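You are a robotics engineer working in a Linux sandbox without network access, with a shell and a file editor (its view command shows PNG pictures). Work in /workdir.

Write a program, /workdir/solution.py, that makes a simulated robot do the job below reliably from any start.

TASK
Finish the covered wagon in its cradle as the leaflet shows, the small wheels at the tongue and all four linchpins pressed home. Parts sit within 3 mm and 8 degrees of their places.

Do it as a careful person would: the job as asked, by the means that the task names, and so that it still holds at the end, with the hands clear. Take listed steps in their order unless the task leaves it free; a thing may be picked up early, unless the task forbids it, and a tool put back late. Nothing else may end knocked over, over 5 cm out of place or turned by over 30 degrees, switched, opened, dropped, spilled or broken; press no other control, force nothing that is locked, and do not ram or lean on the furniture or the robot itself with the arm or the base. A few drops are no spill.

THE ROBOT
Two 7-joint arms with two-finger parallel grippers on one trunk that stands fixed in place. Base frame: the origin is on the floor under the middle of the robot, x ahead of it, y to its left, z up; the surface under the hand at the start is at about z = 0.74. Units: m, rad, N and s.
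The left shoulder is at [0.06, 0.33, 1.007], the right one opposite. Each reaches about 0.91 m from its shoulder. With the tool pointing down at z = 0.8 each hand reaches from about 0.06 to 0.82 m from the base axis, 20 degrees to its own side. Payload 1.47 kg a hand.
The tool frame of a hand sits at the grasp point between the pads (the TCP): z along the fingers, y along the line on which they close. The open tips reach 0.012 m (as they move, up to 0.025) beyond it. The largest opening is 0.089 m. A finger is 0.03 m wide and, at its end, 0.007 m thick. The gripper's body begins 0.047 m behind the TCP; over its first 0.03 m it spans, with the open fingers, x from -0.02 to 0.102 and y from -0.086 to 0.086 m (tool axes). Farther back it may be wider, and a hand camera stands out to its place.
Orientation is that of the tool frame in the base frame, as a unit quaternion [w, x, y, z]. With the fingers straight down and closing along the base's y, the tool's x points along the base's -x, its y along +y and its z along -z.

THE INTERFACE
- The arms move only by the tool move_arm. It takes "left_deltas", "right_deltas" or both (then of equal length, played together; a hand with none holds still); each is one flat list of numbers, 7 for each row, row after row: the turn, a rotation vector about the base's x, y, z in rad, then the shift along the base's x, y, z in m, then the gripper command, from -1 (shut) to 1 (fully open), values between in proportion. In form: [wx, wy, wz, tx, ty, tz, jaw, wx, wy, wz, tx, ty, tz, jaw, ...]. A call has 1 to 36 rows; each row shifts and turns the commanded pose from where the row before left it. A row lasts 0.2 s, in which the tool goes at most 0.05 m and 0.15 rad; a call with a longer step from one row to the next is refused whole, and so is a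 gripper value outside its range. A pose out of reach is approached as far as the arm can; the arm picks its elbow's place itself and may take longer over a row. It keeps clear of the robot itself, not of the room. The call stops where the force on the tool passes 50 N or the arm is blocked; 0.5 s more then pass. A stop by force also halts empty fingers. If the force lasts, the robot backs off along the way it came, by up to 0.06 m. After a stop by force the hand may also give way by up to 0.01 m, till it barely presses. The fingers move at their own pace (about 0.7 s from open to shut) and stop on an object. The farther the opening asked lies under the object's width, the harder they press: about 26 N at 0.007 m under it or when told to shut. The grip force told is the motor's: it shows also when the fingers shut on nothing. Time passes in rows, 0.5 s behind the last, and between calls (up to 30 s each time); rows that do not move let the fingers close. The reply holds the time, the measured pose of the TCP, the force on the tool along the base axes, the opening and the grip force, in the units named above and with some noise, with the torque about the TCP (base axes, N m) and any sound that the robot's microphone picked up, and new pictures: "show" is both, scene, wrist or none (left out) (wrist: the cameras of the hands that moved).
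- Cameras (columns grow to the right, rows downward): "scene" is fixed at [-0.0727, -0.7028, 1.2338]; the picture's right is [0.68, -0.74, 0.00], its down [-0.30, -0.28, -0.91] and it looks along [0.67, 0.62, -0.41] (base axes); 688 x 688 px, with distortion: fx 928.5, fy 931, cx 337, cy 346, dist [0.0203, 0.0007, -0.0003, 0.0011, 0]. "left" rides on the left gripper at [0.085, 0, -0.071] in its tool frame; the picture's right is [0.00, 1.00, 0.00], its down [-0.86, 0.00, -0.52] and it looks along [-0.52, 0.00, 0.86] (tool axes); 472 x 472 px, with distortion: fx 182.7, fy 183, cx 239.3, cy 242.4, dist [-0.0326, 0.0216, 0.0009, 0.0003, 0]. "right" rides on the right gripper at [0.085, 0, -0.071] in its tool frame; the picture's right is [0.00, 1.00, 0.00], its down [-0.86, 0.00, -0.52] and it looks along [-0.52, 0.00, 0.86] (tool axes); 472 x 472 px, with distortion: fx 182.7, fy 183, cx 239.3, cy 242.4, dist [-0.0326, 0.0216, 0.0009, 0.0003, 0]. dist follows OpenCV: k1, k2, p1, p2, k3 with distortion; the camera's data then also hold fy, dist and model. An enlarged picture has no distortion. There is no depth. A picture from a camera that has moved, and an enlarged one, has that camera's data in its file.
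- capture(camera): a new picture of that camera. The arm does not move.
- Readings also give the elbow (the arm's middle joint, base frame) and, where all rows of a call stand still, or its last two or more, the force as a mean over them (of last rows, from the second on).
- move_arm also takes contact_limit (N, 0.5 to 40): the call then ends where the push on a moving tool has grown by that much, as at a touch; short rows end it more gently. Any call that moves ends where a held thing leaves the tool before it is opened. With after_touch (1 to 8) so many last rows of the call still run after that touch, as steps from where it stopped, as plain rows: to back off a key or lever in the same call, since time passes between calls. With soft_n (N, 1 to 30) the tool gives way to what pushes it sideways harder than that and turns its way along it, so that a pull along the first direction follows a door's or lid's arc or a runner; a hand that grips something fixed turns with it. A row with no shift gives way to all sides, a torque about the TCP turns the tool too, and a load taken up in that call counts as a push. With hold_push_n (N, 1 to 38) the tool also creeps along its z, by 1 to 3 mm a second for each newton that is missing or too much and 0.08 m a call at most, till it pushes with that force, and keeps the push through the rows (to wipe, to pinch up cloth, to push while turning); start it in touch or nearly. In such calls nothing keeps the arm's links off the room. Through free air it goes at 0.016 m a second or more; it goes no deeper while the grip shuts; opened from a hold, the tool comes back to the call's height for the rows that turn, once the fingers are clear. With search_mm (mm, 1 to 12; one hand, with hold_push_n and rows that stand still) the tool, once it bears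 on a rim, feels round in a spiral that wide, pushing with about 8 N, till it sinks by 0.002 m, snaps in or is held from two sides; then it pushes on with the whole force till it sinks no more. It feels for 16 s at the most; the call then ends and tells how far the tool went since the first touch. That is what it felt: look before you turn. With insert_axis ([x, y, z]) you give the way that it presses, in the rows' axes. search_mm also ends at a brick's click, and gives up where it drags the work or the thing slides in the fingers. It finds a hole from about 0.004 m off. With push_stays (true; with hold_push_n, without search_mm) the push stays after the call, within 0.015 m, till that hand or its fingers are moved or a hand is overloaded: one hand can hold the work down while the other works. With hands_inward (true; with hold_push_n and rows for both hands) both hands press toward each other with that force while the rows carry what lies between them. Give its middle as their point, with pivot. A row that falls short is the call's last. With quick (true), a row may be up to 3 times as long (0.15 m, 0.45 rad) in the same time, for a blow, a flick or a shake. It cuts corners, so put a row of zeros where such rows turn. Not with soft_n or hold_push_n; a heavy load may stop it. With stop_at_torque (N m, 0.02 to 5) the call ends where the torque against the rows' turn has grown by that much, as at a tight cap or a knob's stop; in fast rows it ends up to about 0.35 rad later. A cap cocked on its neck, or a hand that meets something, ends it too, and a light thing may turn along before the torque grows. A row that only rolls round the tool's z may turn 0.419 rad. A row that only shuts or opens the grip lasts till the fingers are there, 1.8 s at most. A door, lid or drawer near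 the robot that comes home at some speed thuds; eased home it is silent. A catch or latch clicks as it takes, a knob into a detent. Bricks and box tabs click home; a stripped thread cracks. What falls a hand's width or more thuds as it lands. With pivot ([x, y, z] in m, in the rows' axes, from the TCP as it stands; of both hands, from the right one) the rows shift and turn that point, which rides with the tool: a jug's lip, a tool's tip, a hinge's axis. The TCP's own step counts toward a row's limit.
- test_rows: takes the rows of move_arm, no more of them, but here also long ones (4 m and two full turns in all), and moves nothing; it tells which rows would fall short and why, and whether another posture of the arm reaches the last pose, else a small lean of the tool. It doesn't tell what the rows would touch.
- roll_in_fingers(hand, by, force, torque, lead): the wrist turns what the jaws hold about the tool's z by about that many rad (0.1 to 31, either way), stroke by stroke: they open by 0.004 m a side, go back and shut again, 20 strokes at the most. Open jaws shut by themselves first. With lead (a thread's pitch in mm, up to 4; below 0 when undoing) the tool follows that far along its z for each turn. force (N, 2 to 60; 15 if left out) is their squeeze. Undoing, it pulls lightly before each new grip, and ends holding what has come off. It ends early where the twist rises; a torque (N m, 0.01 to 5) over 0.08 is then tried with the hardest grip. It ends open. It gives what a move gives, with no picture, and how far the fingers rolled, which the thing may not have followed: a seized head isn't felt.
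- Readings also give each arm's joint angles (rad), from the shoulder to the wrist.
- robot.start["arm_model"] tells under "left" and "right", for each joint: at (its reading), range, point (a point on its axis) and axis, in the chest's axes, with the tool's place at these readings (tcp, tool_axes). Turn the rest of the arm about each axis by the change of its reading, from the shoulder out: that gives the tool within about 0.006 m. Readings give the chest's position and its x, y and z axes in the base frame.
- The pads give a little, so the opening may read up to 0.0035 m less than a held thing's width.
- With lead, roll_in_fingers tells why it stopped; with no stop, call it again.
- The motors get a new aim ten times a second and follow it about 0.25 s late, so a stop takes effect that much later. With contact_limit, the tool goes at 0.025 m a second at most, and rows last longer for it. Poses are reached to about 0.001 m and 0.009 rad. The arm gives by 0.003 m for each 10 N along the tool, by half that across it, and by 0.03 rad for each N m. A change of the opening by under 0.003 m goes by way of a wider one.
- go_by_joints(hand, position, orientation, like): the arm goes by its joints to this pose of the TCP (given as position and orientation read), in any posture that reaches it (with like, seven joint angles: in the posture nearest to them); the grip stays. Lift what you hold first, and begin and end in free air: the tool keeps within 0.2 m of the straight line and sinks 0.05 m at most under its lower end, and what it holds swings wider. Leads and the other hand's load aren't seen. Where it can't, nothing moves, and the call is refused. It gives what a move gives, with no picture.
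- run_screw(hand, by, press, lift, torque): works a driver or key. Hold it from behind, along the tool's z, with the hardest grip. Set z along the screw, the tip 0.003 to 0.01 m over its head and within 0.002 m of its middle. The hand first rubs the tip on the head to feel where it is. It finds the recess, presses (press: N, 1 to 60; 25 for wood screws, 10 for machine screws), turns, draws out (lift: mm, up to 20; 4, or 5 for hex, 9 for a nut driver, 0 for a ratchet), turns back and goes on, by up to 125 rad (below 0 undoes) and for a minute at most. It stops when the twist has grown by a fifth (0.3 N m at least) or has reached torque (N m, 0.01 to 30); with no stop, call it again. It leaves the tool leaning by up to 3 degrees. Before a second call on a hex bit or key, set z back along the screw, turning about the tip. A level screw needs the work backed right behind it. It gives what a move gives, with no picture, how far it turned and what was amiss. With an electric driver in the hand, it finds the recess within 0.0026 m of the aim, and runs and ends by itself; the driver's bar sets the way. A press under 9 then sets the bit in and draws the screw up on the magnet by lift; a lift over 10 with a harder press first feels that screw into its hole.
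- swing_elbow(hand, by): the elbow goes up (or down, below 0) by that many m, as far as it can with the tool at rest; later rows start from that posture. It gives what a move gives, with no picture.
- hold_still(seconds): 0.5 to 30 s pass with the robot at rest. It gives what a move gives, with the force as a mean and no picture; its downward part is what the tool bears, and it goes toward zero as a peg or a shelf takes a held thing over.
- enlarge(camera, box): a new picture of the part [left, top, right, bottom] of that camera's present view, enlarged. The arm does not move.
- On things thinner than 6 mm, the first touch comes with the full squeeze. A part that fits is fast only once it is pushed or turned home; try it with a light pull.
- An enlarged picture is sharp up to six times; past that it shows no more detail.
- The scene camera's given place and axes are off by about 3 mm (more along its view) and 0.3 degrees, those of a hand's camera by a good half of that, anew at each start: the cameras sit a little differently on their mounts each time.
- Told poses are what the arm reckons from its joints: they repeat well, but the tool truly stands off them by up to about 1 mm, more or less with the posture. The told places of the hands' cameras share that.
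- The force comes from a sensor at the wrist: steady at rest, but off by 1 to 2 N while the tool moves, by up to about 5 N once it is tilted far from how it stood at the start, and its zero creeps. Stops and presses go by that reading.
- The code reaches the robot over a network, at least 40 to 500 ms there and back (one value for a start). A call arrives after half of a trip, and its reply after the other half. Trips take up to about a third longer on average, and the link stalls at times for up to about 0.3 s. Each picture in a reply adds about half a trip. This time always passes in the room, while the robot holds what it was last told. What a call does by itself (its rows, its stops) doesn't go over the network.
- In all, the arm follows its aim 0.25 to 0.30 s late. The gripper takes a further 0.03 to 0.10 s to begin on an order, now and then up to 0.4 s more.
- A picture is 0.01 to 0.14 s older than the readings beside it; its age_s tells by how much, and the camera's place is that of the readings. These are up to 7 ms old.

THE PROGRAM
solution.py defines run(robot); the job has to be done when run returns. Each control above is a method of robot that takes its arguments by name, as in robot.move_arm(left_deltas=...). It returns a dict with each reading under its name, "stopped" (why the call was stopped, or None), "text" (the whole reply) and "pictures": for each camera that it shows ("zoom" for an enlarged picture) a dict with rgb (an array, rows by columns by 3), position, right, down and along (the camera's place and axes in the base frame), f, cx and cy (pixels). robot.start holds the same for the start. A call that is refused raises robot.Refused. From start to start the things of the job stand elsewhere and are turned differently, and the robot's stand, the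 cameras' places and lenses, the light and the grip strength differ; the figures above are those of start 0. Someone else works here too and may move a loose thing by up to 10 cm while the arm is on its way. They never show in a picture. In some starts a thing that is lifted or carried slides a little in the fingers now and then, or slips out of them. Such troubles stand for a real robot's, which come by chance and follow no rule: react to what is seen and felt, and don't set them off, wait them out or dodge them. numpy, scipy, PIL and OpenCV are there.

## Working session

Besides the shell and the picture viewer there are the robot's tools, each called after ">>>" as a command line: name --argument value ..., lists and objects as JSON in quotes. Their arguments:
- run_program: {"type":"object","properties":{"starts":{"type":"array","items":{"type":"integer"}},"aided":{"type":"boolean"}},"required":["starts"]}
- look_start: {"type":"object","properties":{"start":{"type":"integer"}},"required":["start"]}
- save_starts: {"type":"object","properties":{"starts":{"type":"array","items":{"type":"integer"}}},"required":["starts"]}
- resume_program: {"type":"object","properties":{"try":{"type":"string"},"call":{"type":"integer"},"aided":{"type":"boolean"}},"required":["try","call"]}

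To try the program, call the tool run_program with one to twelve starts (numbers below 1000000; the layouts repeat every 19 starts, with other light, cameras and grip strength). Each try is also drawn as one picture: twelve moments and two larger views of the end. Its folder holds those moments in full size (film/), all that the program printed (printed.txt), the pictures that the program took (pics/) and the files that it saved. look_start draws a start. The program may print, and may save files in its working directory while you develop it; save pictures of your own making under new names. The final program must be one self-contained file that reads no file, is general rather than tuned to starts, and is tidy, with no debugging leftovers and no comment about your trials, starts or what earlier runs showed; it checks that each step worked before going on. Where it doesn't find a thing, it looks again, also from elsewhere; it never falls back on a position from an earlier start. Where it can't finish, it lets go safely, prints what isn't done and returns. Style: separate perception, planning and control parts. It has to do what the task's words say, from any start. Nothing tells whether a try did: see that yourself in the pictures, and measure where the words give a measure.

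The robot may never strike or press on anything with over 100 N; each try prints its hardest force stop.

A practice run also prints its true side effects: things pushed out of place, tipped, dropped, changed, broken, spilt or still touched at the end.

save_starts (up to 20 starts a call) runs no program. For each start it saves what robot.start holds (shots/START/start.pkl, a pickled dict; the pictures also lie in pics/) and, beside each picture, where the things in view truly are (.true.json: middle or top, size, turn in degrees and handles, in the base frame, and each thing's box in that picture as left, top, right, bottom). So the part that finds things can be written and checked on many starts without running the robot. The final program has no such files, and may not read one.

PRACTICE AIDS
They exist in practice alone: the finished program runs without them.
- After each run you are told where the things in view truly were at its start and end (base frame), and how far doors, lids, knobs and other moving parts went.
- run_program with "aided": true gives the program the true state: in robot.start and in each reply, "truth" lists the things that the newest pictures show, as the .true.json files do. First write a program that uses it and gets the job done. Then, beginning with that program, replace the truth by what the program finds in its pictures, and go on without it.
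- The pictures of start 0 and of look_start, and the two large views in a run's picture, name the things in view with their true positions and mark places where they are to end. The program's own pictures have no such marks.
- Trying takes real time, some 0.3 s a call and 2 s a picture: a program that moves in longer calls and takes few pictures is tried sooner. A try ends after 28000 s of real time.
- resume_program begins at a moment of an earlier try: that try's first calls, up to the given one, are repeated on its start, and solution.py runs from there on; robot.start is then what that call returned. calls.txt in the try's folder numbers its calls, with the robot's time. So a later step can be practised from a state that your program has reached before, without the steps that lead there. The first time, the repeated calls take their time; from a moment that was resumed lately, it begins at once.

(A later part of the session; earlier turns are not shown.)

```bash
cd /workdir; cat src/a_geometry.py src/b_kit.py
```

```text
"""Assembles the covered wagon in its cradle, in the order of the leaflet.

The file has five parts: geometry, the model of the kit, perception, planning and control.
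Lengths are in metres; the drawings of the kit are in millimetres.
"""
import collections
import functools
import itertools

import cv2
import numpy as np
from scipy.ndimage import gaussian_filter
from scipy.spatial import ConvexHull
from scipy.spatial.transform import Rotation

MM = 0.001
DEG = np.pi / 180
EX, EY, EZ = np.eye(3)


# ======================================================================================
# Geometry
# ======================================================================================

def unit(v):
    v = np.asarray(v, float)
    return v / np.maximum(np.linalg.norm(v, axis=-1, keepdims=True), 1e-12)


def frame(rotation=None, position=(0, 0, 0)):
    pose = np.eye(4)
    if rotation is not None:
        pose[:3, :3] = rotation
    pose[:3, 3] = position
    return pose


def shift(vector):
    return frame(None, vector)


def turn(rotation_vector):
    return frame(Rotation.from_rotvec(rotation_vector).as_matrix())


def turn_about(point, rotation_vector):
    return shift(point) @ turn(rotation_vector) @ shift(-np.asarray(point))


def inverse(pose):
    return np.linalg.inv(pose)


def apply(pose, points):
    """The points moved by a pose, or by each of a stack of poses."""
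    if pose.ndim > 2:
        return points @ pose[..., :3, :3].swapaxes(-1, -2) + pose[..., None, :3, 3]
    return np.asarray(points) @ pose[:3, :3].T + pose[:3, 3]


def rotation_between(a, b):
    """Rotation vector, in base axes, that takes pose a to pose b."""
    return Rotation.from_matrix(b[:3, :3] @ a[:3, :3].T).as_rotvec()


def blend(a, b, part):
    """The pose that lies this part of the way from pose a to pose b."""
    return shift(part * (b - a)[:3, 3]) @ turn_about(a[:3, 3], part * rotation_between(a, b)) @ a


def swing(a, b):
    """Shortest rotation vector that takes direction a to direction b."""
    axis = np.cross(a, b)
    return unit(axis) * np.arctan2(np.linalg.norm(axis), np.dot(a, b))


def angle(a, b):
    return float(np.arccos(np.clip(unit(a) @ unit(b), -1, 1)))


def distance(a, b):
    return float(np.linalg.norm(np.subtract(a, b)))


def box(x, y, z):
    """Corners of a block, from its ranges in millimetres."""
    return np.array(list(itertools.product(x, y, z)), float) * MM


def lathe(profile, axis=2, at=(0, 0, 0), sides=32):
    """Corners of a turned piece, from (radius, height) pairs in millimetres."""
    a = np.arange(sides) * 2 * np.pi / sides
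    rings = [np.c_[r * np.cos(a), r * np.sin(a), np.full(sides, h)] for r, h in profile]
    return (np.roll(np.vstack(rings), axis - 2, axis=1) + at) * MM


def ring(radius, at, normal, squeeze=1.0, sides=32):
    """A round line on a flat face: the rim of a hole or a change of colour."""
    normal = np.asarray(normal, float)
    points = lathe([(radius, 0)], int(np.argmax(np.abs(normal))), sides=sides) * [squeeze, 1, 1]
    return np.vstack([points, points[:1]]) + np.multiply(at, MM), np.tile(normal, (sides + 1, 1))


def cloud(solids, spacing):
    """Points all over the surface of convex solids, their corners among them."""
    points = []
    for corners in solids:
        for triangle in corners[ConvexHull(corners).simplices]:
            count = int(np.linalg.norm(triangle - triangle[[1, 2, 0]], axis=1).max() / spacing * 2) + 1
            weights = [(i, j, count - i - j) for i in range(count + 1) for j in range(count + 1 - i)]
            points.append(np.array(weights) @ triangle / count)
    points = np.vstack(points)
    points = points[np.argsort(-np.abs(points - points.mean(0)).sum(1))]
    kept = np.unique(np.floor(points / spacing), axis=0, return_index=True)[1]
    return np.vstack([points[kept], *solids])


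class Shape:
    """Convex solids and lines on them, sampled along every edge that a camera could see.

    Blanks are solids that only hide things. Of a dark shape only the outline shows.
    """

    def __init__(self, solids, lines=(), blanks=(), spacing=0.001, dark=False):
        self.solids, self.spacing, self.dark = list(solids) + list(blanks), spacing, dark
        self.corners = np.vstack(self.solids)
        self.planes = []
        edges = []
        for index, corners in enumerate(self.solids):
            hull = ConvexHull(corners)
            self.planes.append(np.unique(hull.equations.round(7), axis=0))
            if index < len(solids):
                edges += self._hull_edges(hull)
        for points, normals in lines:
            edges += [(points[k], points[k + 1], normals[k], normals[k], True) for k in range(len(points) - 1)]
        start, end, face_a, face_b, sharp = (np.array(column) for column in zip(*edges))
        length = np.linalg.norm(end - start, axis=1)
        count = np.maximum(1, np.round(length / spacing)).astype(int)
        edge = np.repeat(np.arange(len(count)), count)
        part = np.concatenate([(np.arange(n) + 0.5) / n for n in count])[:, None]
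        self.points = start[edge] * (1 - part) + end[edge] * part
        self.tangents = unit(end - start)[edge]
        self.face_a, self.face_b, self.sharp = face_a[edge], face_b[edge], sharp[edge]
        self.weights = (length / count / spacing)[edge]
        self.bounds = [(c.mean(0), np.linalg.norm(c - c.mean(0), axis=1).max()) for c in self.solids]
        self.middle = (self.corners.min(0) + self.corners.max(0)) / 2
        self.radius = np.linalg.norm(self.corners - self.middle, axis=1).max()

    @staticmethod
    def _hull_edges(hull):
        normals = hull.equations[:, :3]
        edges = []
        for face, (corners, others) in enumerate(zip(hull.simplices, hull.neighbors)):
            for k, other in enumerate(others):
                cosine = normals[face] @ normals[other]
                if other > face and cosine < 1 - 1e-7:
                    a, b = hull.points[np.delete(corners, k)]
                    edges.append((a, b, normals[face], normals[other], cosine < np.cos(50 * DEG)))
        return edges

    def hides(self, points, eye, slack=0.0003):
        """Which of the points lie behind or in this shape as seen from the eye (all in its frame)."""
        hidden = np.zeros(len(points), bool)
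        rays = eye - points
        squares = np.maximum((rays ** 2).sum(1), 1e-12)
        for planes, (centre, radius) in zip(self.planes, self.bounds):
            along = np.clip(((centre - points) * rays).sum(1) / squares, 0, 1)
            near = ~hidden & (((points + along[:, None] * rays - centre) ** 2).sum(1) < radius ** 2)
            if near.any():
                height = points[near] @ planes[:, :3].T + planes[:, 3] + slack
                rate = rays[near] @ planes[:, :3].T
                crossing = -height / np.where(np.abs(rate) < 1e-12, 1e-12, rate)
                enter = np.where(rate < 0, crossing, 0).max(1).clip(0)
                leave = np.where(rate >= 0, crossing, 1).min(1).clip(None, 1)
                hidden[near] = enter < leave
        return hidden

    def edges_seen(self, eye):
        """Indices of the edge samples that show from the eye, given in the shape's frame."""
        view = unit(eye - self.points)
        a, b = (self.face_a * view).sum(1), (self.face_b * view).sum(1)
        chosen = np.flatnonzero(((a > 0) != (b > 0)) | (self.sharp & (np.minimum(a, b) > 0.12)))
        chosen = chosen[~self.hides(self.points[chosen], eye, 0.0001)]
        if self.dark:
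            chosen = chosen[~self.hides(self.points[chosen], 2 * self.points[chosen] - eye, 0.00002)]
        return chosen

    def gap(self, points):
        """A lower bound of each point's distance from the shape, negative inside it."""
        return np.min([(points @ p[:, :3].T + p[:, 3]).max(-1) for p in self.planes], axis=0)


# ======================================================================================
# The kit, the bench and the gripper
# ======================================================================================

TABLE = 0.74
BOARD_THICKNESS = 0.009
BENCH = ((-0.24, 0.55), (-0.575, 0.575))   # x and y from the cradle; a wall or a machine may adjoin
WIDEST = 0.0889
MIRROR = np.array([1, -1, 1])


class Kind:
    """A sort of loose part.

    painted: points just inside it that show its paint from any side.
    steady, shaky: the directions of the part that may point up as it lies; it is only set down steady.
    grips: closing axis, width, and the points of the part that the pads should cover.
    twins: the turns that leave it looking the same.
    """

    def __init__(self, name, shape, paint, painted, steady, shaky, grips, twins):
        self.name, self.shape, self.paint, self.painted = name, shape, paint, painted
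        self.steady, self.rests, self.grips = steady, steady + shaky, grips
        self.twins, self.is_round = np.array(twins), len(twins) > 2
        self.points = cloud(shape.solids, 0.003)

    def resting(self, up, spot, heading=0.0):
        """Pose in which the part lies on a level spot, its middle over it."""
        tip_over = turn(swing(up, EZ) if up[2] > -1 else np.pi * EX)
        pose = turn(heading * EZ) @ tip_over @ shift(-self.shape.middle)
        return shift(spot - EZ * self.lowest(pose)) @ pose

    def twist(self, a, b):
        """The angle by which two poses of the part look turned against each other."""
        traces = np.einsum("ij,nji->n", b[:3, :3].T @ a[:3, :3], self.twins[:, :3, :3])
        return float(np.arccos(np.clip((traces.max() - 1) / 2, -1, 1)))

    def has_moved(self, a, b):
        """Whether two poses of the part differ by more than a close look can err."""
        return distance(self.centre(a), self.centre(b)) > 0.002 or self.twist(a, b) > 3.5 * DEG

    def attitudes(self):
        """The poses in which it can lie with its middle at the origin, turned in small steps."""
        poses = []
        for up, heading in itertools.product(self.rests, np.arange(0, 360, 15) * DEG):
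            pose = self.resting(up, np.zeros(3), heading)
            if all(self.twist(pose, other) > 9 * DEG for other in poses):
                poses.append(shift(-self.centre(pose)) @ pose)
        return np.array(poses)

    def levelled(self, pose, tolerance):
        """The pose set straight about the part's middle, if it is that near to a way of lying."""
        across = np.cross(EZ, pose[:3, 2])
        if self.is_round and np.linalg.norm(across) > 0.5:
            pose = pose @ turn(EZ * np.arctan2(across @ pose[:3, 1], across @ pose[:3, 0]))
        ups = np.array([pose[:3, :3] @ twin[:3, :3] @ up for twin in self.twins for up in self.rests])
        up = ups[ups[:, 2].argmax()]
        return turn_about(self.centre(pose), swing(up, EZ)) @ pose if angle(up, EZ) < tolerance else pose

    def lowest(self, pose):
        return apply(pose, self.shape.corners)[:, 2].min()

    def centre(self, pose):
        return apply(pose, self.shape.middle)


def line_between(a, b):
    return np.linspace(a, b, 9) * MM


SPINS = [turn(k * 15 * DEG * EZ) for k in range(24)]


def make_wheel(name, radius):
    rings = ((6.4, 7), (radius - 5.5, 3.8), (radius - 1, 3.8))
    shape = Shape([lathe([(radius, -3.8), (radius, 3.8)], sides=48), lathe([(11, -7), (11, 7)])],
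                  [ring(r, (0, 0, k * z), (0, 0, k)) for k in (-1, 1) for r, z in rings])
    grips = [(EX, 2 * radius * MM, line_between((0, 0, -4), (0, 0, 4)))]
    painted = lathe([(r, k * z) for r, z in ((radius - 7, 3), (9, 6)) for k in (-1, 1)], sides=16)
    return Kind(name, shape, "red", painted, [EZ], [EY], grips, SPINS + [spin @ turn(np.pi * EX) for spin in SPINS])


def make_pin():
    shape = Shape([lathe([(6, 14), (6, 25.2), (5.5, 26.5), (4.2, 27)]),
                   lathe([(1, 0), (1.9, 1.5), (1.9, 14)], sides=16)], spacing=0.0005)
    grips = [(EX, 0.012, line_between((0, 0, 17.5), (0, 0, 25))), (EX, 0.0038, line_between((0, 0, 2), (0, 0, 9))),
             (EZ, 0.027, lathe([(2, 13.5)], sides=8))]
    painted = lathe([(5, 15), (5, 20), (4.5, 26), (0.5, 8)], sides=10)
    return Kind("linchpin", shape, "yellow", painted, [EY], [EZ, -EZ], grips, SPINS)


def make_barrel():
    shape = Shape([lathe([(9.8, 0), (11.15, 7), (11.4, 14), (11.15, 21), (9.8, 28)]),
                   lathe([(11.4, 6), (11.4, 7.6)]), lathe([(11.4, 20.4), (11.4, 22)])],
                  [ring(2.85, (0, 0, 0), -EZ)], spacing=0.0007)
    grips = [(EX, 0.023, line_between((0, 0, z), (0, 0, z + 9))) for z in (13.5, 5.5)]
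    grips.append((EZ, 0.028, lathe([(5, 14)], sides=8)))
    painted = lathe([(8.5, 1), (10, 14), (8.5, 27)], sides=12)
    return Kind("barrel", shape, "brown", painted, [EZ, EY], [-EZ], grips, SPINS)


def make_seat():
    shape = Shape([box((-23, 23), (-10.6, 11), (0, 16)), box((-25, 25), (-12.6, 12), (16, 20)),
                   box((-25, 25), (7.6, 12), (20, 36))], [ring(2.85, (x, 0, 0), -EZ) for x in (-14, 14)])
    ends = (((0, -8, 18), (0, 8, 18)), ((0, -12, 18), (0, -3, 18)), ((0, 10, 24), (0, 10, 35)))
    grips = [(EX, 0.05, line_between(*end)) for end in ends]
    grips += [(EY, 0.0246, line_between((-9, 0, 18), (9, 0, 18))), (EZ, 0.02, line_between((-9, -3, 10), (9, -3, 10)))]
    painted = np.vstack([box(np.linspace(-22, 22, 5), (-9.5, 10), (1, 10)),
                         box(np.linspace(-24, 24, 5), (-11.5, 0, 11), (18,)),
                         box(np.linspace(-24, 24, 5), (10,), (27, 35))])
    on_back, *shaky = unit([(0, -16, 1), (0, 16, 2), (16, 0, 2), (-16, 0, 2), (0, 16, -20.2)])
    return Kind("seat", shape, "green", painted, [EZ, on_back], shaky, grips, [np.eye(4)])


def make_hood():
    a = np.linspace(0, np.pi, 25)
    across, up = np.r_[27, 27 * np.cos(a), -27], np.r_[9, 33 + 27 * np.sin(a), 9]
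    normals = np.c_[np.r_[1, np.cos(a), -1], 0 * up, np.r_[0, np.sin(a), 0]]

    def section(y):
        return np.c_[across, np.full(len(up), y), up] * MM

    shape = Shape([np.vstack([section(-46), section(46)]), box((-20.75, 20.75), (-40.5, 40.5), (0, 9))],
                  [ring(17, (0, k * 46, 34), k * EY, 0.8) for k in (-1, 1)]
                  + [(section(k * y), normals) for k in (-1, 1) for y in (12, 15.2, 38.8, 42)], spacing=0.002)
    grips = [(EX, 0.054, line_between((0, y - 8, 20), (0, y + 8, 30))) for y in (0, -24, 24)]
    grips += [(EZ, 0.06, line_between((0, y - 8, 30), (0, y + 8, 30))) for y in (0, -24, 24)]
    painted = np.vstack([section(y)[::2] for y in np.linspace(-46, 46, 5)]) * 0.94 + 2 * MM * EZ
    return Kind("hood", shape, "cream", painted, [EZ, EY], [EX, -EZ], grips, [np.eye(4), turn(np.pi * EZ)])


SMALL_WHEEL, LARGE_WHEEL = make_wheel("small wheel", 22.9), make_wheel("large wheel", 27.9)
PIN, BARREL, SEAT, HOOD = make_pin(), make_barrel(), make_seat(), make_hood()
KINDS = (HOOD, SEAT, LARGE_WHEEL, SMALL_WHEEL, BARREL, PIN)

# The wagon's frame: on the table under the cradle's middle, x away from the tongue.
AXLES = ((-50, 45), (45, 50))
PIN_HOLE = 53.6
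PEGS = ((-63, -14), (-63, 14), (82, -14), (82, 14))


def make_body():
    """Floor, box, tongue, pegs, and the axles with their pin holes."""
    solids = [box((-79.9, 97.7), (-26.9, 26.9), (62, 67.9)),
              box((-39.9, 51.8), (-26.9, -21.8), (67.9, 89.7)), box((-39.9, 51.8), (21.8, 26.9), (67.9, 89.7)),
              box((-39.9, -35), (-21.8, 21.8), (67.9, 89.7)), box((47, 51.8), (-21.8, 21.8), (67.9, 89.7)),
              box((-119.8, -50), (-3.8, 3.8), (47, 51.9)), box((-107.8, -102.2), (-21.8, 21.8), (51.9, 56.8))]
    solids += [lathe([(2.5, 68), (2.5, 75.4), (1.9, 76)], at=(x, y, 0), sides=16) for x, y in PEGS]
    lines = []
    a = np.arange(17) * np.pi / 8
    dx, dy = 2.2 * np.cos(a), 2.2 * np.sin(a)
    dz = np.sqrt(36 - dx ** 2)
    for x, z in AXLES:
        solids += [lathe([(4.7, -63), (6, -61.7), (6, 61.7), (4.7, 63)], 1, (x, 0, z)),
                   box((x - 7, x + 7), (-31, 31), (z - 6, 62))]
        lines += [(np.c_[x + dx, y + dy, z + dz] * MM, np.c_[dx, 0 * a, dz] / 6) for y in (-PIN_HOLE, PIN_HOLE)]
    return Shape(solids, lines)


def make_board(side):
    """A board with its pin block and its two wheel stands, which lie on the wagon's side of it."""
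    solids = [box((-95, 95), (-100, 100), (0, 9)), box((-50, 50), (0, 24), (9, 26)),
              box((-72, -24), (60, 80), (9, 17)), box((16, 68), (60, 80), (9, 17))]
    solids = [corners * [1, -side, 1] for corners in solids]
    return Shape(solids[:2], [ring(2.3, (x, -side * 12, 26), EZ) for x in (-28, 28)], solids[2:], spacing=0.002)


BODY = make_body()
CRADLE = Shape([box((-85, 85), (-65, 65), (0, 10))] + [box((-20, 10), (27.6 * k, 35.4 * k), (10, 82)) for k in (-1, 1)],
               blanks=[box((-38, 38), (-27, 27), (10, 62))], spacing=0.002)
BOX_RIM = np.vstack([line_between((-37.5, 24.4 * k, 89), (49.4, 24.4 * k, 89)) for k in (-1, 1)]
                    + [line_between((x, -24.4, 89), (x, 24.4, 89)) for x in (-37.5, 49.4)])
BOARD_FACE = box(np.linspace(-93, 93, 13), np.linspace(-98, 98, 13), (9,))
BOARDS = {side: make_board(side) for side in (-1, 1)}
LEAFLET = Shape([np.vstack([box((0, 190), (-210, 210), (0,)), box((140, 144), (-210, 210), (265,))])], spacing=0.005)


class Place:
    """Where a part belongs on the wagon, the direction in which it goes on, and how far.

    shorts: how far from home the part may be let go, to drop or be pushed the rest of the way; the best first.
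    keeper: the place of the pin that keeps the part on.
    """

    def __init__(self, name, kind, position, rotation=(0, 0, 0), way=-EZ, stroke=8, shorts=(0, 3.5), keeper=None):
        self.name, self.kind, self.way, self.keeper = name, kind, np.asarray(way), keeper
        self.stroke, self.shorts = stroke * MM, np.multiply(shorts, MM)
        self.pose = shift(np.multiply(position, MM)) @ turn(rotation)

    def before(self, length):
        """The part's pose on the wagon at this distance from home."""
        return shift(-length * self.way) @ self.pose

    def remaining(self, pose):
        """How far a part in this pose on the wagon still has to go."""
        return float((self.kind.centre(self.pose) - self.kind.centre(pose)) @ self.way)

    def is_home(self, mounted):
        """Whether the part is right on. A wheel must leave room for its pin, and may then slide up to it."""
        tolerance = 0.002 if self.kind is PIN else 0.0025
        if self.keeper:
            tolerance = 0.0032 if self.keeper.is_home(mounted) else 0.0018
        return self in mounted and self.remaining(mounted[self]) <= tolerance

    def bears(self, kind, pose):
        """Whether a part in this pose on the wagon has started onto this place."""
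        if kind is not self.kind:
            return False
        astray = distance(kind.centre(pose), kind.centre(self.before(self.remaining(pose))))
        return astray < 0.004 and abs(self.remaining(pose)) < self.stroke - 0.003 and kind.twist(pose, self.pose) < 0.3


def make_places():
    """The places in the leaflet's order: wheels and pins side by side, the barrels, the seat and the hood."""
    places = []
    for side, name in ((-1, "left"), (1, "right")):
        wheels, pins = [], []
        for (x, z), end, wheel in zip(AXLES, ("front", "rear"), (SMALL_WHEEL, LARGE_WHEEL)):
            pins.append(Place(f"{name} {end} linchpin", PIN, (x, side * PIN_HOLE, z - 8), stroke=14, shorts=(0, 7)))
            wheels.append(Place(f"{name} {end} wheel", wheel, (x, side * 38, z), np.pi / 2 * EX, -side * EY,
                                stroke=32, shorts=(14, 19), keeper=pins[-1]))
        places += wheels + pins
    places += [Place(f"{name} barrel", BARREL, (82, y, 68)) for name, y in (("left", -14), ("right", 14))]
    places.append(Place("seat", SEAT, (-63, 0, 68), -np.pi / 2 * EZ))
    places.append(Place("hood", HOOD, (6, 0, 81), np.pi / 2 * EZ, stroke=9))
    return places


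PLACES = make_places()


def fingertip(opening):
    """How far the tips reach beyond the TCP; the fingers swing on parallel links."""
    return np.sqrt(0.055 ** 2 - (opening / 2 - 0.009) ** 2) - 0.03004


def finger_solids(opening):
    """The blades of the fingers, and their thicker ends behind them, in the tool's frame."""
    y, z = opening / 2 / MM, fingertip(opening) / MM
    blade = np.vstack([box((-x, x), (y, y + 6.2), (z - back,)) for x, back in ((16, 38), (16, 4), (15, 1.2), (12, 0))])
    solids = [blade, box((-16, 16), (y + 6, y + 11.7), (z - 38, z - 19))]
    return solids + [corners * MIRROR for corners in solids]


def knuckle_solids(opening):
    """The links that carry the fingers, and the near end of the housing."""
    y, z = opening / 2 / MM, fingertip(opening) / MM
    knuckle = np.vstack([box((-14, 14), (y + 3, y + 15), (z - 38,)), box((-10, 10), (y, y + 34), (z - 58,)),
                         box((-10, 10), (y, y + 34), (z - 68,)), box((-10, 10), (20, 48), (-98,))])
    elbow = np.vstack([box((-7, 7), (y + 30,), (z - 56,)), box((-7, 7), (52.5 + 0.78 * y,), (-36 - y / 2, -46 - y / 2)),
                       box((-7, 7), (40,), (-92,))])
    cuff = np.vstack([box((-20, 20), (-41, 41), (-47,)), box((-21, 21), (-50, 50), (-56, -77))])
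    return [knuckle, knuckle * MIRROR, elbow, elbow * MIRROR, cuff]


# The rest of the gripper: housing, camera, plug and wrist. A wide margin is kept round these.
HAND_SOLIDS = [np.vstack([box((-20, 20), (-36, 36), (-47,)), box((-26, 30), (-46, 46), (-77,)),
                          lathe([(42, -150)], sides=12)]),
               np.vstack([box((70, 102), (-16, 16), (-90, -57)), box((35,), (-6, 6), (-132, -115))]),
               box((-55, -30), (-16, 16), (-122, -80)), lathe([(45, -150), (45, -240)], sides=12)]


@functools.lru_cache(maxsize=64)
def gripper_shape(opening):
    """The fingers as the hand's camera sees them, past their rounded corners."""
    y, z = opening / 2 / MM, fingertip(opening) / MM
    finger = [box((-14.6, 13.2), (y, y + 1.1), (z - 33, z - 1.4)), box((-17, 17), (y + 1.1, y + 6), (z - 38, z - 4.1))]
    back = box((-16, 16), (y + 6, y + 11.7), (z - 40, z - 20.3))
    return Shape(finger + [corners * MIRROR for corners in finger],
                 blanks=[back, back * MIRROR, *knuckle_solids(opening), HAND_SOLIDS[0]], dark=True)


def on_table(pose):
    """The nearest pose that stands level on the table."""
    return shift((*pose[:2, 3], TABLE)) @ turn(np.arctan2(pose[1, 0], pose[0, 0]) * EZ)


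class Part:
    """A part of the kit, where it was last seen or left, how well it was seen there (0 to 1) and whether from near."""

    def __init__(self, kind, pose, merit=1.0):
        self.kind, self.pose, self.merit, self.examined = kind, pose, merit, False

    @property
    def centre(self):
        return self.kind.centre(self.pose)


class Bench:
    """All that is known to be on the bench.

    Parts on the wagon are kept in the wagon's frame. Phantoms were seen from afar but not from near.
    """

    def __init__(self, wagon):
        self.wagon, self.furniture, self.loose, self.mounted, self.phantoms = wagon, {}, [], {}, []

    def take_stock(self, parts):
        """Notes newly found parts: as mounted if they stand on a free place, else as loose."""
        self.loose = list(parts)
        for part, place in itertools.product(parts, PLACES):
            pose = inverse(self.wagon) @ part.pose
            if part in self.loose and place not in self.mounted and place.bears(part.kind, pose):
                self.loose.remove(part)
                self.mounted[place] = place.before(max(0, place.remaining(pose)))

    @property
    def cradle(self):
        """The cradle stands level under the body's floor, also when that has tipped."""
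        return on_table(self.wagon @ shift(0.062 * EZ))

    def on_wagon(self):
        """The mounted parts, in the base frame."""
        return [Part(place.kind, self.wagon @ pose) for place, pose in self.mounted.items()]

    def things(self, without=(), loose=True):
        """Shapes and poses; the wagon's body, a loose part or a place may be left out."""
        things = {BODY: (BODY, self.wagon), CRADLE: (CRADLE, self.cradle)}
        things.update({place: (place.kind.shape, self.wagon @ pose) for place, pose in self.mounted.items()})
        things.update({part: (part.kind.shape, part.pose) for part in self.loose if loose})
        return [thing for key, thing in things.items() if key not in without] + list(self.furniture.items())
```

```bash
cd /workdir; cat src/c_perception.py
```

```text
# ======================================================================================
# Perception
# ======================================================================================

LEAST_MERIT, SURE_MERIT = 0.3, 0.45      # for a part to count as seen, and for the search for it to end


def camera_pose(picture):
    axes = np.transpose([picture[key] for key in ("right", "down", "along")])
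    return frame(Rotation.from_matrix(axes).as_matrix(), picture["position"])


def ramp(value, low, high):
    return np.clip((value - low) / (high - low), 0, 1)


def paint_maps(rgb, white):
    """How much each pixel looks like each paint: 1 if it surely does, 0.5 if it may be that paint in shade."""
    light = np.log(np.minimum(rgb / white, 255 / white.max()) + 6).astype(np.float32)
    a, b, level = light[..., 0] - light[..., 1], light[..., 1] - light[..., 2], light.max(2)
    shade = 0.5 * ramp(level - np.percentile(level, 85), -1.1, -1.6)
    red = ramp(a - 1.5 * b, 0.2, 0.45)
    ivory = ramp(a + 2 * b, 0.05, 0.14) * ramp(a, 0.17, 0.12) * ramp(a, -0.1, -0.03) * ramp(b, 0.5, 0.35)
    glare = ramp(rgb.min(2), 220, 240) * (0.5 + 0.5 * ramp(level - np.median(level), 0.1, 0.25))
    return {"red": np.maximum(red, shade),
            "yellow": ramp(b - a, 0.3, 0.5) * ramp(b, 0.45, 0.7) * ramp(a, -0.15, -0.05),
            "green": np.maximum(ramp(a, -0.08, -0.18) * ramp(b, -0.03, 0.07), 0.6 * shade),
            "blue": ramp(a + b, -0.25, -0.5) * ramp(b, -0.05, -0.15),
            "brown": np.maximum(ramp(a, 0.28, 0.38) * ramp(a - b, -0.13, -0.04) * (1 - red), shade),
            "tan": ramp(a + b, 0.15, 0.3) * ramp(a, 0.05, 0.12),
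            "cream": np.maximum(ivory * ramp(shade, 0.3, 0), glare)}


class View:
    """One picture of a hand's camera, with the gripper and the load that stand in its way."""

    def __init__(self, picture, tool, mount, opening, white):
        self.camera = tool @ mount
        self.eye, self.focal = self.camera[:3, 3], picture["f"]
        self.lens = np.array([[self.focal, 0, picture["cx"]], [0, self.focal, picture["cy"]], [0, 0, 1]])
        self.matrix = self.lens @ inverse(self.camera)[:3]
        self.gripper, self.load = (gripper_shape(round(opening, 4)), tool), []
        self.raw, self.size, self.white = picture["rgb"], len(picture["rgb"]), white
        rgb = self.smoothed()
        gx, gy = (cv2.Scharr(rgb, -1, *order, scale=1 / 32) for order in ((1, 0), (0, 1)))
        level = cv2.dilate(rgb.max(2), np.ones((9, 9), np.uint8)) + 15
        self.structure = np.dstack([(a * b).mean(2) / level ** 2 for a, b in ((gx, gx), (gx, gy), (gy, gy))])

    def smoothed(self):
        return cv2.GaussianBlur(self.raw.astype(np.float32), (0, 0), 0.8)

    def _paints(self):
        return {name: np.uint8(250 * share + 0.5) for name, share in paint_maps(self.smoothed(), self.white).items()}

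    def paint(self, name):
        """A map (0 to 1) of how much each pixel looks like this paint."""
        return self._paints[name] / np.float32(250)

    def project(self, points):
        """Pixels and depths of points."""
        seen = points @ self.matrix[:, :3].T + self.matrix[:, 3]
        depth = np.maximum(seen[..., 2], 1e-3)
        return seen[..., :2] / depth[..., None], depth

    def sample(self, image, points, outside):
        """The values of a map of this view where the rows of points show."""
        pixels = self.project(np.atleast_2d(points))[0].astype(np.float32)
        pixels = pixels if pixels.ndim > 2 else pixels[None]
        return cv2.remap(image, pixels, None, cv2.INTER_LINEAR, borderValue=outside)

    def uncovered(self, screens):
        """A map that is 1 where neither the gripper nor a screen covers the picture."""
        free = np.ones((self.size, self.size), np.uint8)
        for shape, pose in (self.gripper, *screens):
            for corners in shape.solids:
                pixels, depth = self.project(apply(pose, corners))
                if (depth > 0.01).sum() > 2:
                    hull = cv2.convexHull(pixels[depth > 0.01].clip(-9999, 9999).astype(np.int32))
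                    cv2.fillConvexPoly(free, hull, 0)
        return cv2.erode(free, np.ones((7, 7), np.uint8))

    def over_table(self, low, high):
        """A map that is 1 where the camera looks toward this rectangle of the table."""
        plane = np.array([[high[0] - low[0], 0, low[0]], [0, high[1] - low[1], low[1]], [0, 0, TABLE], [0, 0, 1]])
        v, u = np.mgrid[:self.size, :self.size]
        x, y, w = np.moveaxis(np.dstack([u, v, np.ones_like(u)]) @ inverse(self.matrix @ plane).T, 2, 0)
        return ((x > 0) & (x < w) & (y > 0) & (y < w)).astype(np.float32)

    def shows(self, points, screens=()):
        """Which points lie in the picture and behind none of the screens, given as (shape, pose)."""
        pixels = self.project(points)[0]
        shown = ((pixels > 2) & (pixels < self.size - 3)).all(1)
        for shape, pose in screens:
            back = inverse(pose)
            shown[shown] = ~shape.hides(apply(back, points[shown]), apply(back, self.eye))
        return shown

    def edge_strength(self, direction):
        """A map (0 to 1) of the edges whose normal has this direction."""
        c, s = np.cos(direction), np.sin(direction)
        across = self.structure @ np.float32([c * c, 2 * c * s, s * s])
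        energy = np.maximum(0, across - 8 * (self.structure[..., 0] + self.structure[..., 2] - across))
        return (energy / (energy + 0.03 ** 2)) ** 2

    def crossings(self, pixels, normals, reach):
        """Offsets and strengths (0 to 1) of the edges that cross each line through a pixel along its normal."""
        steps = np.arange(-reach - 1, reach + 2)
        grid = (pixels[:, None] + steps[:, None] * normals[:, None]).astype(np.float32)
        xx, xy, yy = np.moveaxis(cv2.remap(self.structure, grid, None, cv2.INTER_LINEAR), 2, 0)
        across = xx * normals[:, :1] ** 2 + 2 * xy * normals[:, :1] * normals[:, 1:] + yy * normals[:, 1:] ** 2
        slope = np.sqrt(np.maximum(across, 0))
        before, here, after = slope[:, :-2], slope[:, 1:-1], slope[:, 2:]
        energy = np.maximum(0, across - 4 * (xx + yy - across))[:, 1:-1] * ((here >= before) & (here > after))
        nudge = np.clip((after - before) / np.maximum(4 * here - 2 * before - 2 * after, 1e-9), -0.5, 0.5)
        return steps[1:-1] + nudge, energy / (energy + 0.03 ** 2)


class Edges:
    """The edges that a shape should show in a view, and the edges that the picture has near them."""

    def __init__(self, shape, pose, view, screens, reach):
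        index = shape.edges_seen(apply(inverse(pose), view.eye))
        self.scale = view.focal / view.project(apply(pose, shape.middle))[1]
        stride = max(1, int(2 / (shape.spacing * self.scale)), len(index) // 900)
        index = index[::stride]
        if shape is not view.gripper[0]:
            screens = [*screens, view.gripper, *view.load]
        index = index[view.shows(apply(pose, shape.points[index]), screens)]
        points = apply(pose, shape.points[index])
        self.pixels, depth = view.project(points)
        rates = (view.matrix[:2, :3] - self.pixels[:, :, None] * view.matrix[2, :3]) / depth[:, None, None]
        along = (rates @ (shape.tangents[index] @ pose[:3, :3].T)[:, :, None])[..., 0]
        self.normals = normals = unit(along[:, ::-1] * (1, -1))
        self.lengths = shape.weights[index] * shape.spacing * stride * np.linalg.norm(along, axis=1) / self.scale
        by_shift = (normals[:, None] @ rates)[:, 0]
        self.rates = np.hstack([by_shift, np.cross(points - apply(pose, shape.middle), by_shift)])
        self.offsets = self.strengths = np.zeros((0, 1))
        if len(index) and reach:
            self.offsets, self.strengths = view.crossings(self.pixels, normals, int(min(reach * self.scale, 80)) + 2)

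    def matches(self, motion, blur):
        """For each edge point after the motion: how well it is met, its miss, and the miss to be expected."""
        sigma = np.hypot(blur * self.scale, 0.6)
        misses = self.offsets - (self.rates @ motion)[:, None]
        votes = self.strengths ** 2 * np.exp(-0.5 * (misses / sigma) ** 2)
        return votes.max(1), (votes * misses).sum(1) / (votes.sum(1) + 1e-9), sigma


class Fit:
    """Where a shape was found: its pose, the share of its edges that were met, and their length."""

    def __init__(self, pose, support, length):
        self.pose, self.support, self.length = pose, support, length


def leeway(shifts, turns, axes=np.eye(3), pivot=(0, 0, 0)):
    """Stiffness that ties a fit to its first guess.

    The spreads (mm, degrees) hold along the given axes, for a pivot at this offset from the shape's middle.
    """
    spreads = np.r_[np.ones(3) * shifts * MM, np.ones(3) * turns * DEG]
    lever = np.block([[axes.T, axes.T @ np.cross(pivot, np.eye(3))], [np.zeros((3, 3)), axes.T]])
    return lever.T @ np.diag(spreads ** -2.0) @ lever


def fit(shape, guess, views, stiffness, reach, finest, screens=(), start=None):
    """Moves a shape until its edges lie on those of the pictures, looking ever less far for them."""
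    pose = guess if start is None else start
    levels = max(2, int(np.log(reach / finest) / np.log(1.7)) + 2)
    for blur in np.geomspace(reach, finest, levels):
        sets = [Edges(shape, pose, view, screens, 3 * blur) for view in views]
        middle = apply(pose, shape.middle)
        strayed = np.r_[middle - apply(guess, shape.middle), rotation_between(guess, pose)]
        motion = np.zeros(6)
        for _ in range(5):
            curvature, pull = stiffness.copy(), -stiffness @ (strayed + motion)
            for edges in sets:
                met, miss, sigma = edges.matches(motion, blur)
                weights = edges.lengths / 0.003 * met / sigma ** 2
                curvature += edges.rates.T @ (edges.rates * weights[:, None])
                pull += edges.rates.T @ (weights * miss)
            motion += np.linalg.solve(curvature, pull)
        pose = shift(motion[:3]) @ turn_about(middle, motion[3:]) @ pose
    length = sum(edges.lengths.sum() for edges in sets)
    met = sum(edges.lengths @ edges.matches(motion, finest)[0] for edges in sets)
    return Fit(pose, met / max(length, 1e-6), length)


def camera_mount(view):
    """How the camera truly sits on the tool, from a view of the open fingers; and how well they were met."""
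    shape, tool = view.gripper
    found = fit(shape, tool, [view], leeway(2, 0.15, pivot=view.eye - apply(tool, shape.middle)), 0.003, 0.0001)
    return inverse(found.pose) @ view.camera, found.support


def white_of(view):
    """The colour cast of a camera, from the grey bench ahead of its hand."""
    x, y = view.gripper[1][:2, 3]
    spots = np.array(list(itertools.product(x + np.linspace(0, 0.2, 40), y + np.linspace(-0.2, 0.3, 80), [TABLE])))
    rgb = view.sample(view.smoothed(), spots, 0)[0]
    rgb = rgb[(rgb.min(1) > 50) & (rgb.max(1) < 248) & (rgb.max(1) < 1.45 * rgb.min(1))]
    return np.median(rgb / rgb.mean(1, keepdims=True), axis=0) if len(rgb) > 20 else np.ones(3)


class Search:
    """Looks for things of one paint in several views: first for the paint itself, then for their edges."""

    CELL = 0.004

    def __init__(self, paint, views, screens=(), covers=()):
        """Screens may stand before what is sought; whatever shows on covers is not looked at."""
        self.views, self.screens = views, list(screens)
        self.free = [view.uncovered(covers) for view in views]
        self.maps = [np.where(free > 0, view.paint(paint), np.float32(0.4)) for view, free in zip(views, self.free)]

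    def spots(self, low, high, radius, count, ground=None):
        """The points of a region, over the ground, round which the views agree on most paint; the best first."""
        columns, rows = (np.subtract(high, low)[:2] / self.CELL).astype(int)
        heights = np.arange(low[2], high[2], 1.5 * self.CELL)
        votes, seen = np.zeros((2, len(heights), rows, columns), np.float32)
        for view, free, paint in zip(self.views, self.free, self.maps):
            free = free * view.over_table(low, high) if ground else free
            layers = cv2.blur(np.dstack([ramp(paint, 0.5, 1) * free, free]), (3, 3))
            for k, height in enumerate(heights):
                plane = np.array([[self.CELL, 0, low[0]], [0, self.CELL, low[1]], [0, 0, height], [0, 0, 1]])
                flat = cv2.warpPerspective(layers, view.matrix @ plane, (columns, rows),
                                           flags=cv2.INTER_LINEAR | cv2.WARP_INVERSE_MAP)
                votes[k] += flat[..., 0]
                seen[k] += flat[..., 1]
        y, x = np.mgrid[:rows, :columns]
        if ground:
            votes *= heights[:, None, None] > ground.height(np.dstack([x, y]) * self.CELL + low[:2], 0.003) + 0.002
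        votes = gaussian_filter(votes / (seen + 1), np.array([1 / 1.5, 1, 1]) * radius / 4 / self.CELL)
        best, spots = votes.max(0), []
        while len(spots) < count and best.max() > 0.02:
            j, i = np.unravel_index(best.argmax(), best.shape)
            spots.append(np.array([low[0] + i * self.CELL, low[1] + j * self.CELL, heights[votes[:, j, i].argmax()]]))
            best[np.hypot(x - i, y - j) * self.CELL < radius + self.CELL] = 0
        return spots

    def near(self, spot):
        """The views that show the spot, with their maps."""
        return [(view, paint) for view, free, paint in zip(self.views, self.free, self.maps)
                if view.sample(free, spot, 0).item() > 0.5]

    @staticmethod
    def coverage(points, poses, near):
        """The share of the points that show the paint, for each pose."""
        placed = apply(poses, points)
        return np.mean([view.sample(paint, placed, 0.4).mean(1) for view, paint in near], axis=0)

    def slide(self, points, poses, near, step, level=False):
        """The poses shifted to where the points show most paint, and their coverage."""
        moves = np.array(list(itertools.product((0, -1, 1), (0, -1, 1), (0,) if level else (0, -1, 1))))
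        for size in step * np.array([1, 1, 0.6, 0.35, 0.2]):
            tried = np.repeat(poses[:, None], len(moves), 1)
            tried[..., :3, 3] += size * moves
            scores = self.coverage(points, tried.reshape(-1, 4, 4), near).reshape(len(poses), -1)
            poses = tried[np.arange(len(poses)), scores.argmax(1)]
        return poses, scores.max(1)


def find_standing(shape, painted, search, region, radius, headings):
    """Fit of a thing that stands upright on the bench, from the points of it that show the paint sought."""
    middle = painted.mean(0)
    low, high = (np.r_[corner, TABLE + middle[2] + k * MM] for k, corner in enumerate(region))
    fits = []
    for spot in search.spots(low, high, radius, 2):
        poses = np.array([shift(spot) @ turn(heading * EZ) @ shift(-middle) for heading in headings])
        poses, scores = search.slide(painted, poses, list(zip(search.views, search.maps)), radius / 4, level=True)
        fits += [fit(shape, pose, search.views, leeway((8, 8, 0.7), (0.2, 0.2, 5)), 0.005, 0.0005, search.screens)
                 for pose in poses[np.argsort(-scores)[:3]]]
    return max(fits, key=lambda found: found.support * found.length, default=Fit(None, 0, 0))


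def find_wagon(views):
    return find_standing(BODY, BOX_RIM, Search("blue", views), ((0.3, -0.3), (0.85, 0.3)), 0.06,
                         np.arange(-24, 25, 4) * DEG)


def refine_wagon(cradle, views):
    """The pose of the untouched wagon, made exact in those views that show a good part of it."""
    views = [view for view in views if view.shows(apply(cradle, BODY.corners)).mean() > 0.3]
    found = fit(BODY, cradle, views, leeway((4, 4, 0.7), (0.2, 0.2, 2)), 0.003, 0.0004, [(CRADLE, cradle)])
    return on_table(found.pose)


def find_board(side, cradle, views):
    search = Search("tan", views, covers=[(BODY, cradle), (CRADLE, cradle)])
    region = cradle[:2, 3] + np.sort([(-0.15, side * 0.15), (0.1, side * 0.42)], axis=0)
    return find_standing(BOARDS[side], BOARD_FACE, search, region, 0.14, np.arange(-30, 31, 3) * DEG)


def find_leaflet(cradle, views):
    guesses = [cradle @ shift((x, y, 0)) @ turn(heading * DEG * EZ)
               for x in np.arange(0.14, 0.29, 0.025) for y in np.arange(-0.12, 0.07, 0.045) for heading in (-9, 0)]
    fits = [fit(LEAFLET, guess, views, leeway((20, 20, 1), (0.3, 0.3, 6)), 0.012, 0.003) for guess in guesses]
    return max(fits, key=lambda found: found.support * found.length)


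class Patch:
    """A small copy of a view's paint and edges round a spot, on which a shape is tried at all shifts at once."""

    RADIUS, REACH, HALF, DIRECTIONS = 24, 28, 64, 12

    def __init__(self, view, paint, spot, radius):
        self.view, self.spot = view, spot
        self.centre, depth = view.project(spot)
        self.zoom = self.RADIUS * depth / (radius * view.focal)
        warp = np.c_[self.zoom * np.eye(2), self.HALF - self.zoom * self.centre]
        size = (2 * self.HALF + 1,) * 2
        spread = np.ones((int(1 / self.zoom) | 1,) * 2, np.uint8)
        layers = []
        for direction in np.arange(self.DIRECTIONS) * np.pi / self.DIRECTIONS:
            strength = cv2.dilate(view.edge_strength(direction), spread)
            strength = cv2.dilate(cv2.warpAffine(strength, warp, size, borderValue=0.25), np.ones((3, 3), np.uint8))
            layers.append(cv2.GaussianBlur(strength, (0, 0), 1))
        layers.append(cv2.warpAffine(paint, warp, size, borderValue=0.4))
        self.windows = np.lib.stride_tricks.sliding_window_view(np.array(layers), (2 * self.REACH + 1,) * 2, (1, 2))

    def offsets(self, moves):
        """Where these shifts of a shape lie in a table of scores."""
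        return (self.zoom * (self.view.project(self.spot + moves)[0] - self.centre) + self.REACH)[None].astype("f")

    def _scores(self, layers, pixels, weights):
        corner = np.round(self.zoom * (pixels - self.centre)).astype(int) + self.HALF - self.REACH
        x, y = corner.clip(0, self.windows.shape[1] - 1).T
        return np.tensordot((weights / max(weights.sum(), 1e-9)).astype("f"), self.windows[layers, y, x], 1)

    def edge_scores(self, edges):
        layers = np.round(np.arctan2(*edges.normals.T[::-1]) / np.pi * self.DIRECTIONS).astype(int) % self.DIRECTIONS
        return self._scores(layers, edges.pixels, edges.lengths)

    def paint_scores(self, points):
        return self._scores(-1, self.view.project(points)[0], np.ones(len(points)))


class PartSearch(Search):
    """Looks for the loose parts of one kind. The ground is the relief of all that they may lie on."""

    def __init__(self, kind, views, bench, ground):
        covers = [(part.kind.shape, part.pose) for part in bench.on_wagon() if part.kind.paint == kind.paint]
        super().__init__(kind.paint, views, bench.things(loose=False), [(LEAFLET, bench.furniture[LEAFLET]), *covers])
        self.kind, self.ground = kind, ground

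    def merit(self, found, near):
        """How well a fit explains edges and paint; a part can neither hover nor sink into the bench or beyond it."""
        points = apply(found.pose, self.kind.points)
        amiss = max(self.ground.clearance(points, 0.003), TABLE - points[:, 2].min(),
                    self.ground.sides[0] - points[:, 1].min(), points[:, 1].max() - self.ground.sides[1])
        paint = self.coverage(self.kind.painted, found.pose[None], near).item()
        return np.sqrt(found.support * paint) * min(1, found.length / 0.05) - 0.3 * ramp(amiss, 0.003, 0.012)

    def guesses(self, spot, near):
        """The likeliest poses round a spot: every attitude is tried at every shift, against edges and paint."""
        kind = self.kind
        poses = shift(spot) @ kind.attitudes
        moves = np.array(list(itertools.product(np.linspace(-0.7, 0.7, 21), repeat=3))) * kind.shape.radius
        scores, weights = np.zeros((len(poses), len(moves))), np.full((len(poses), 1), 0.1)
        for view, paint in near:
            patch = Patch(view, paint, spot, kind.shape.radius)
            offsets = patch.offsets(moves)
            for k, pose in enumerate(poses):
                edges = Edges(kind.shape, pose, view, self.screens, 0)
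                weight = edges.lengths.sum() / kind.shape.radius
                table = patch.edge_scores(edges) + 0.5 * patch.paint_scores(apply(pose, kind.painted))
                scores[k] += weight * cv2.remap(table, offsets, None, cv2.INTER_LINEAR)[0]
                weights[k] += weight
        lowest = apply(poses, kind.shape.corners)[..., 2].min(1, keepdims=True) + moves[:, 2]
        scores = scores / weights - 0.5 * ramp(TABLE - lowest, 0.003, 0.012)
        poses[:, :3, 3] += moves[scores.argmax(1)]
        return poses[np.argsort(-scores.max(1))[:6]]

    def examine(self, spot, *known):
        """The best fit of the part near a spot, and its merit; poses known from before are tried as well."""
        near = sorted(self.near(spot), key=lambda pair: distance(pair[0].eye, spot) / pair[0].focal)[:5]
        if not near:
            return None, 0
        shape, views = self.kind.shape, [view for view, _ in near]
        fits = [fit(shape, pose, views, leeway(4, 10), shape.radius / 12, 0.001, self.screens)
                for pose in (*known, *self.guesses(spot, near))]
        return max(((found, self.merit(found, near)) for found in fits), key=lambda pair: pair[1])

    def candidates(self, low, high, count):
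        """The parts that may lie at the likeliest spots of a region."""
        results = [self.examine(spot) for spot in self.spots(low, high, self.kind.shape.radius, count, self.ground)]
        return [Part(self.kind, found.pose, merit) for found, merit in results if merit > LEAST_MERIT]


def overlap(a, b):
    """Whether two parts would have to share space."""
    points = apply(inverse(a.pose) @ b.pose, b.kind.points)
    return distance(a.centre, b.centre) < 0.008 or (a.kind.shape.gap(points) < 0.001).mean() > 0.12


def hole_down(pose, views, screens, expected):
    """The pose of a barrel, turned so that its hole is where the pictures show it, else its axis is as expected."""
    spots = np.array(list(itertools.product(np.linspace(-8, 8, 33), repeat=2))) * MM
    spots = np.c_[spots, 0 * spots[:, 0]][np.hypot(*spots.T) < 0.008]
    middle = np.hypot(*spots[:, :2].T) < 0.0045
    poses = [pose, turn_about(BARREL.centre(pose), np.pi * pose[:3, 0]) @ pose]
    evidence = [0.02 * end[:3, 2] @ expected for end in poses]
    for (k, end), view in itertools.product(enumerate(poses), views):
        facing = unit(end[:3, 3] - view.eye) @ end[:3, 2]
        if facing > 0.25 and view.shows(end[None, :3, 3], [view.gripper, *screens])[0]:
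            light = view.sample(view.smoothed(), apply(end, spots), 0)[0, :, 0] + 6
            darkness = np.log(np.median(light) / np.percentile(light[middle], 20))
            evidence[k] += facing * np.log(np.median(light) / 6) * np.clip(darkness - 0.3, -0.3, 0.3)
    return poses[int(np.argmax(evidence))]


def grounded(kind, pose, ground, tolerance):
    """The pose put down on the ground, if it is that near to it."""
    gap = ground.clearance(apply(pose, kind.points), 0)
    return shift(-gap * EZ) @ pose if abs(gap) < tolerance else pose


def leaning_or_level(kind, guess, views, ground, screens):
    """The exact pose of a loose part. It is taken to lie level unless the pictures clearly show it leaning."""
    free = fit(kind.shape, guess, views, leeway(2, 4), 0.0012, 0.0002, screens)
    pose = kind.levelled(free.pose, 3 * DEG)
    level = grounded(kind, kind.levelled(pose, 22 * DEG), ground, 0.005)
    if kind.twist(pose, level) < 2 * DEG:
        return pose
    level = fit(kind.shape, level, views, leeway((2, 2, 0.5), (0.1, 0.1, 4)), 0.002, 0.0002, screens)
    return level.pose if level.support > 0.9 * free.support else pose


def find_parts(bench, ground, views):
    """The parts that are not on the wagon yet, as many of them as the views show."""
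    low, high = (bench.cradle[:3, 3] + (*corner, z) for corner, z in zip(np.transpose(BENCH), (0.006, 0.135)))
    low[0], high[0] = low[0] - 0.01, low[0] + 0.56
    wanted = {kind: sum(place.kind is kind and place not in bench.mounted for place in PLACES) for kind in KINDS}
    candidates = []
    for kind in filter(wanted.get, KINDS):
        alike = sum(count for other, count in wanted.items() if other.paint == kind.paint)
        candidates += PartSearch(kind, views, bench, ground).candidates(low, high, alike + max(4, len(views) // 4))
    parts = []
    for part, phantom in itertools.product(candidates, bench.phantoms):
        part.merit -= 0.15 * (phantom.kind is part.kind and distance(phantom.centre, part.centre) < 0.012)
    for part in sorted(candidates, key=lambda part: -part.merit):
        if wanted[part.kind] and not any(overlap(other, part) for other in bench.on_wagon() + parts):
            wanted[part.kind] -= 1
            part.pose = part.kind.levelled(part.pose, (22 if part.kind in (PIN, BARREL) else 7) * DEG)
            if part.kind is BARREL:
                part.pose = hole_down(part.pose, views, bench.things(loose=False), EZ)
            part.pose = grounded(part.kind, part.pose, ground, 0.005)
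            parts.append(part)
    return parts


def find_again(part, bench, ground, views):
    """The exact pose of a part from near, or None if it is not where it was."""
    kind = part.kind
    search = PartSearch(kind, views, bench, ground)
    search.screens = bench.things(without=[part])
    found, merit = search.examine(part.centre, part.pose)
    if merit < LEAST_MERIT or any(overlap(other, Part(kind, found.pose)) for other in bench.on_wagon()):
        return None
    pose = leaning_or_level(kind, found.pose, views, ground, search.screens)
    if kind is BARREL:
        pose = hole_down(pose, views, search.screens, part.pose[:3, 2])
    return grounded(kind, pose, ground, 0.0025)


def find_body(bench, views):
    """The wagon's body from near; it may have shifted or tipped a little in its cradle."""
    screens = bench.things(without=[BODY])

    def fitted(guess):
        found = fit(BODY, guess, views, leeway((1.5, 1.5, 1), (1.5, 1, 0.7)), 0.002, 0.00015, screens)
        found.support *= ramp(angle(found.pose[:3, 2], EZ), 7 * DEG, 4 * DEG)      # the cradle stops it tipping
        return found

    tracked = fitted(bench.wagon)
    if tracked.support > 0.4:
        return tracked
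    afresh = max((fitted(shift(0.0025 * step) @ bench.cradle) for step in (0 * EX, EX, -EX, EY, -EY)),
                 key=lambda found: found.support)
    return afresh if afresh.support > 1.15 * tracked.support + 0.03 else tracked


def paint_share(kind, pose, views, screens):
    """How much of the part's paint the views show where it would be seen in this pose."""
    points = apply(pose, kind.painted)
    samples = [view.sample(view.paint(kind.paint), points, 0)[0][view.shows(points, [view.gripper, *screens])]
               for view in views]
    return sum(map(np.sum, samples)) / (sum(map(len, samples)) + 1)


def find_held(bench, kind, held, view):
    """The fit of a part in the fingers, which keep it in their plane but may have let it slide or turn.

    It is taken to have slid only if edges and paint clearly say so. The seat's rounded edges belie its distance
    and its tilt, so those are kept as they were.
    """
    tool, screens = view.gripper[1], bench.things(loose=False)
    guess, axes = tool @ held, tool[:3, :3]
    middle = kind.centre(guess)

    def merit(found):
        doubt = 1 + 0.2 * ramp(distance(kind.centre(found.pose), middle), 0.0015, 0.0025)
        return found.support * (1 + paint_share(kind, found.pose, [view], screens)) / 2 / doubt

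    across = unit(np.cross(axes[:, 1], middle - view.eye))
    depth, tilt = (0.06, 0.1) if kind is SEAT else (0.4, 1.5)
    tight = leeway((0.4, 0.15, depth), (1, tilt, 1), np.c_[across, axes[:, 1], np.cross(across, axes[:, 1])])
    firm = fit(kind.shape, guess, [view], tight, 0.001, 0.00012, screens)
    starts = [shift(slide * across) @ turn_about(middle, pitch * axes[:, 1]) @ guess
              for slide in 0.0036 * np.arange(-3, 5) for pitch in (0, -0.25, 0.25)]
    loose = leeway((2, 0.2, 3), (2, 8, 2), axes)
    slid = max((fit(kind.shape, guess, [view], loose, 0.002, 0.00012, screens, start) for start in starts), key=merit)
    return slid if merit(slid) > 1.15 * merit(firm) + 0.02 else firm


def find_mounted(bench, place, views):
    """The fit of a part on its peg or in its hole, or None if there is none."""
    kind, screens = place.kind, bench.things(without=[place])
    stiffness = leeway(0.4 + 3 * np.abs(place.way), 2, bench.wagon[:3, :3])
    lengths = {place.remaining(bench.mounted.get(place, place.pose)), *np.arange(0, 0.65 * place.stroke, 0.004)}
    found = max((fit(kind.shape, bench.wagon @ place.before(length), views, stiffness, 0.0015, 0.0002, screens)
                 for length in lengths), key=lambda found: found.support)
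    return found if found.support > 0.18 and paint_share(kind, found.pose, views, screens) > 0.2 else None
```

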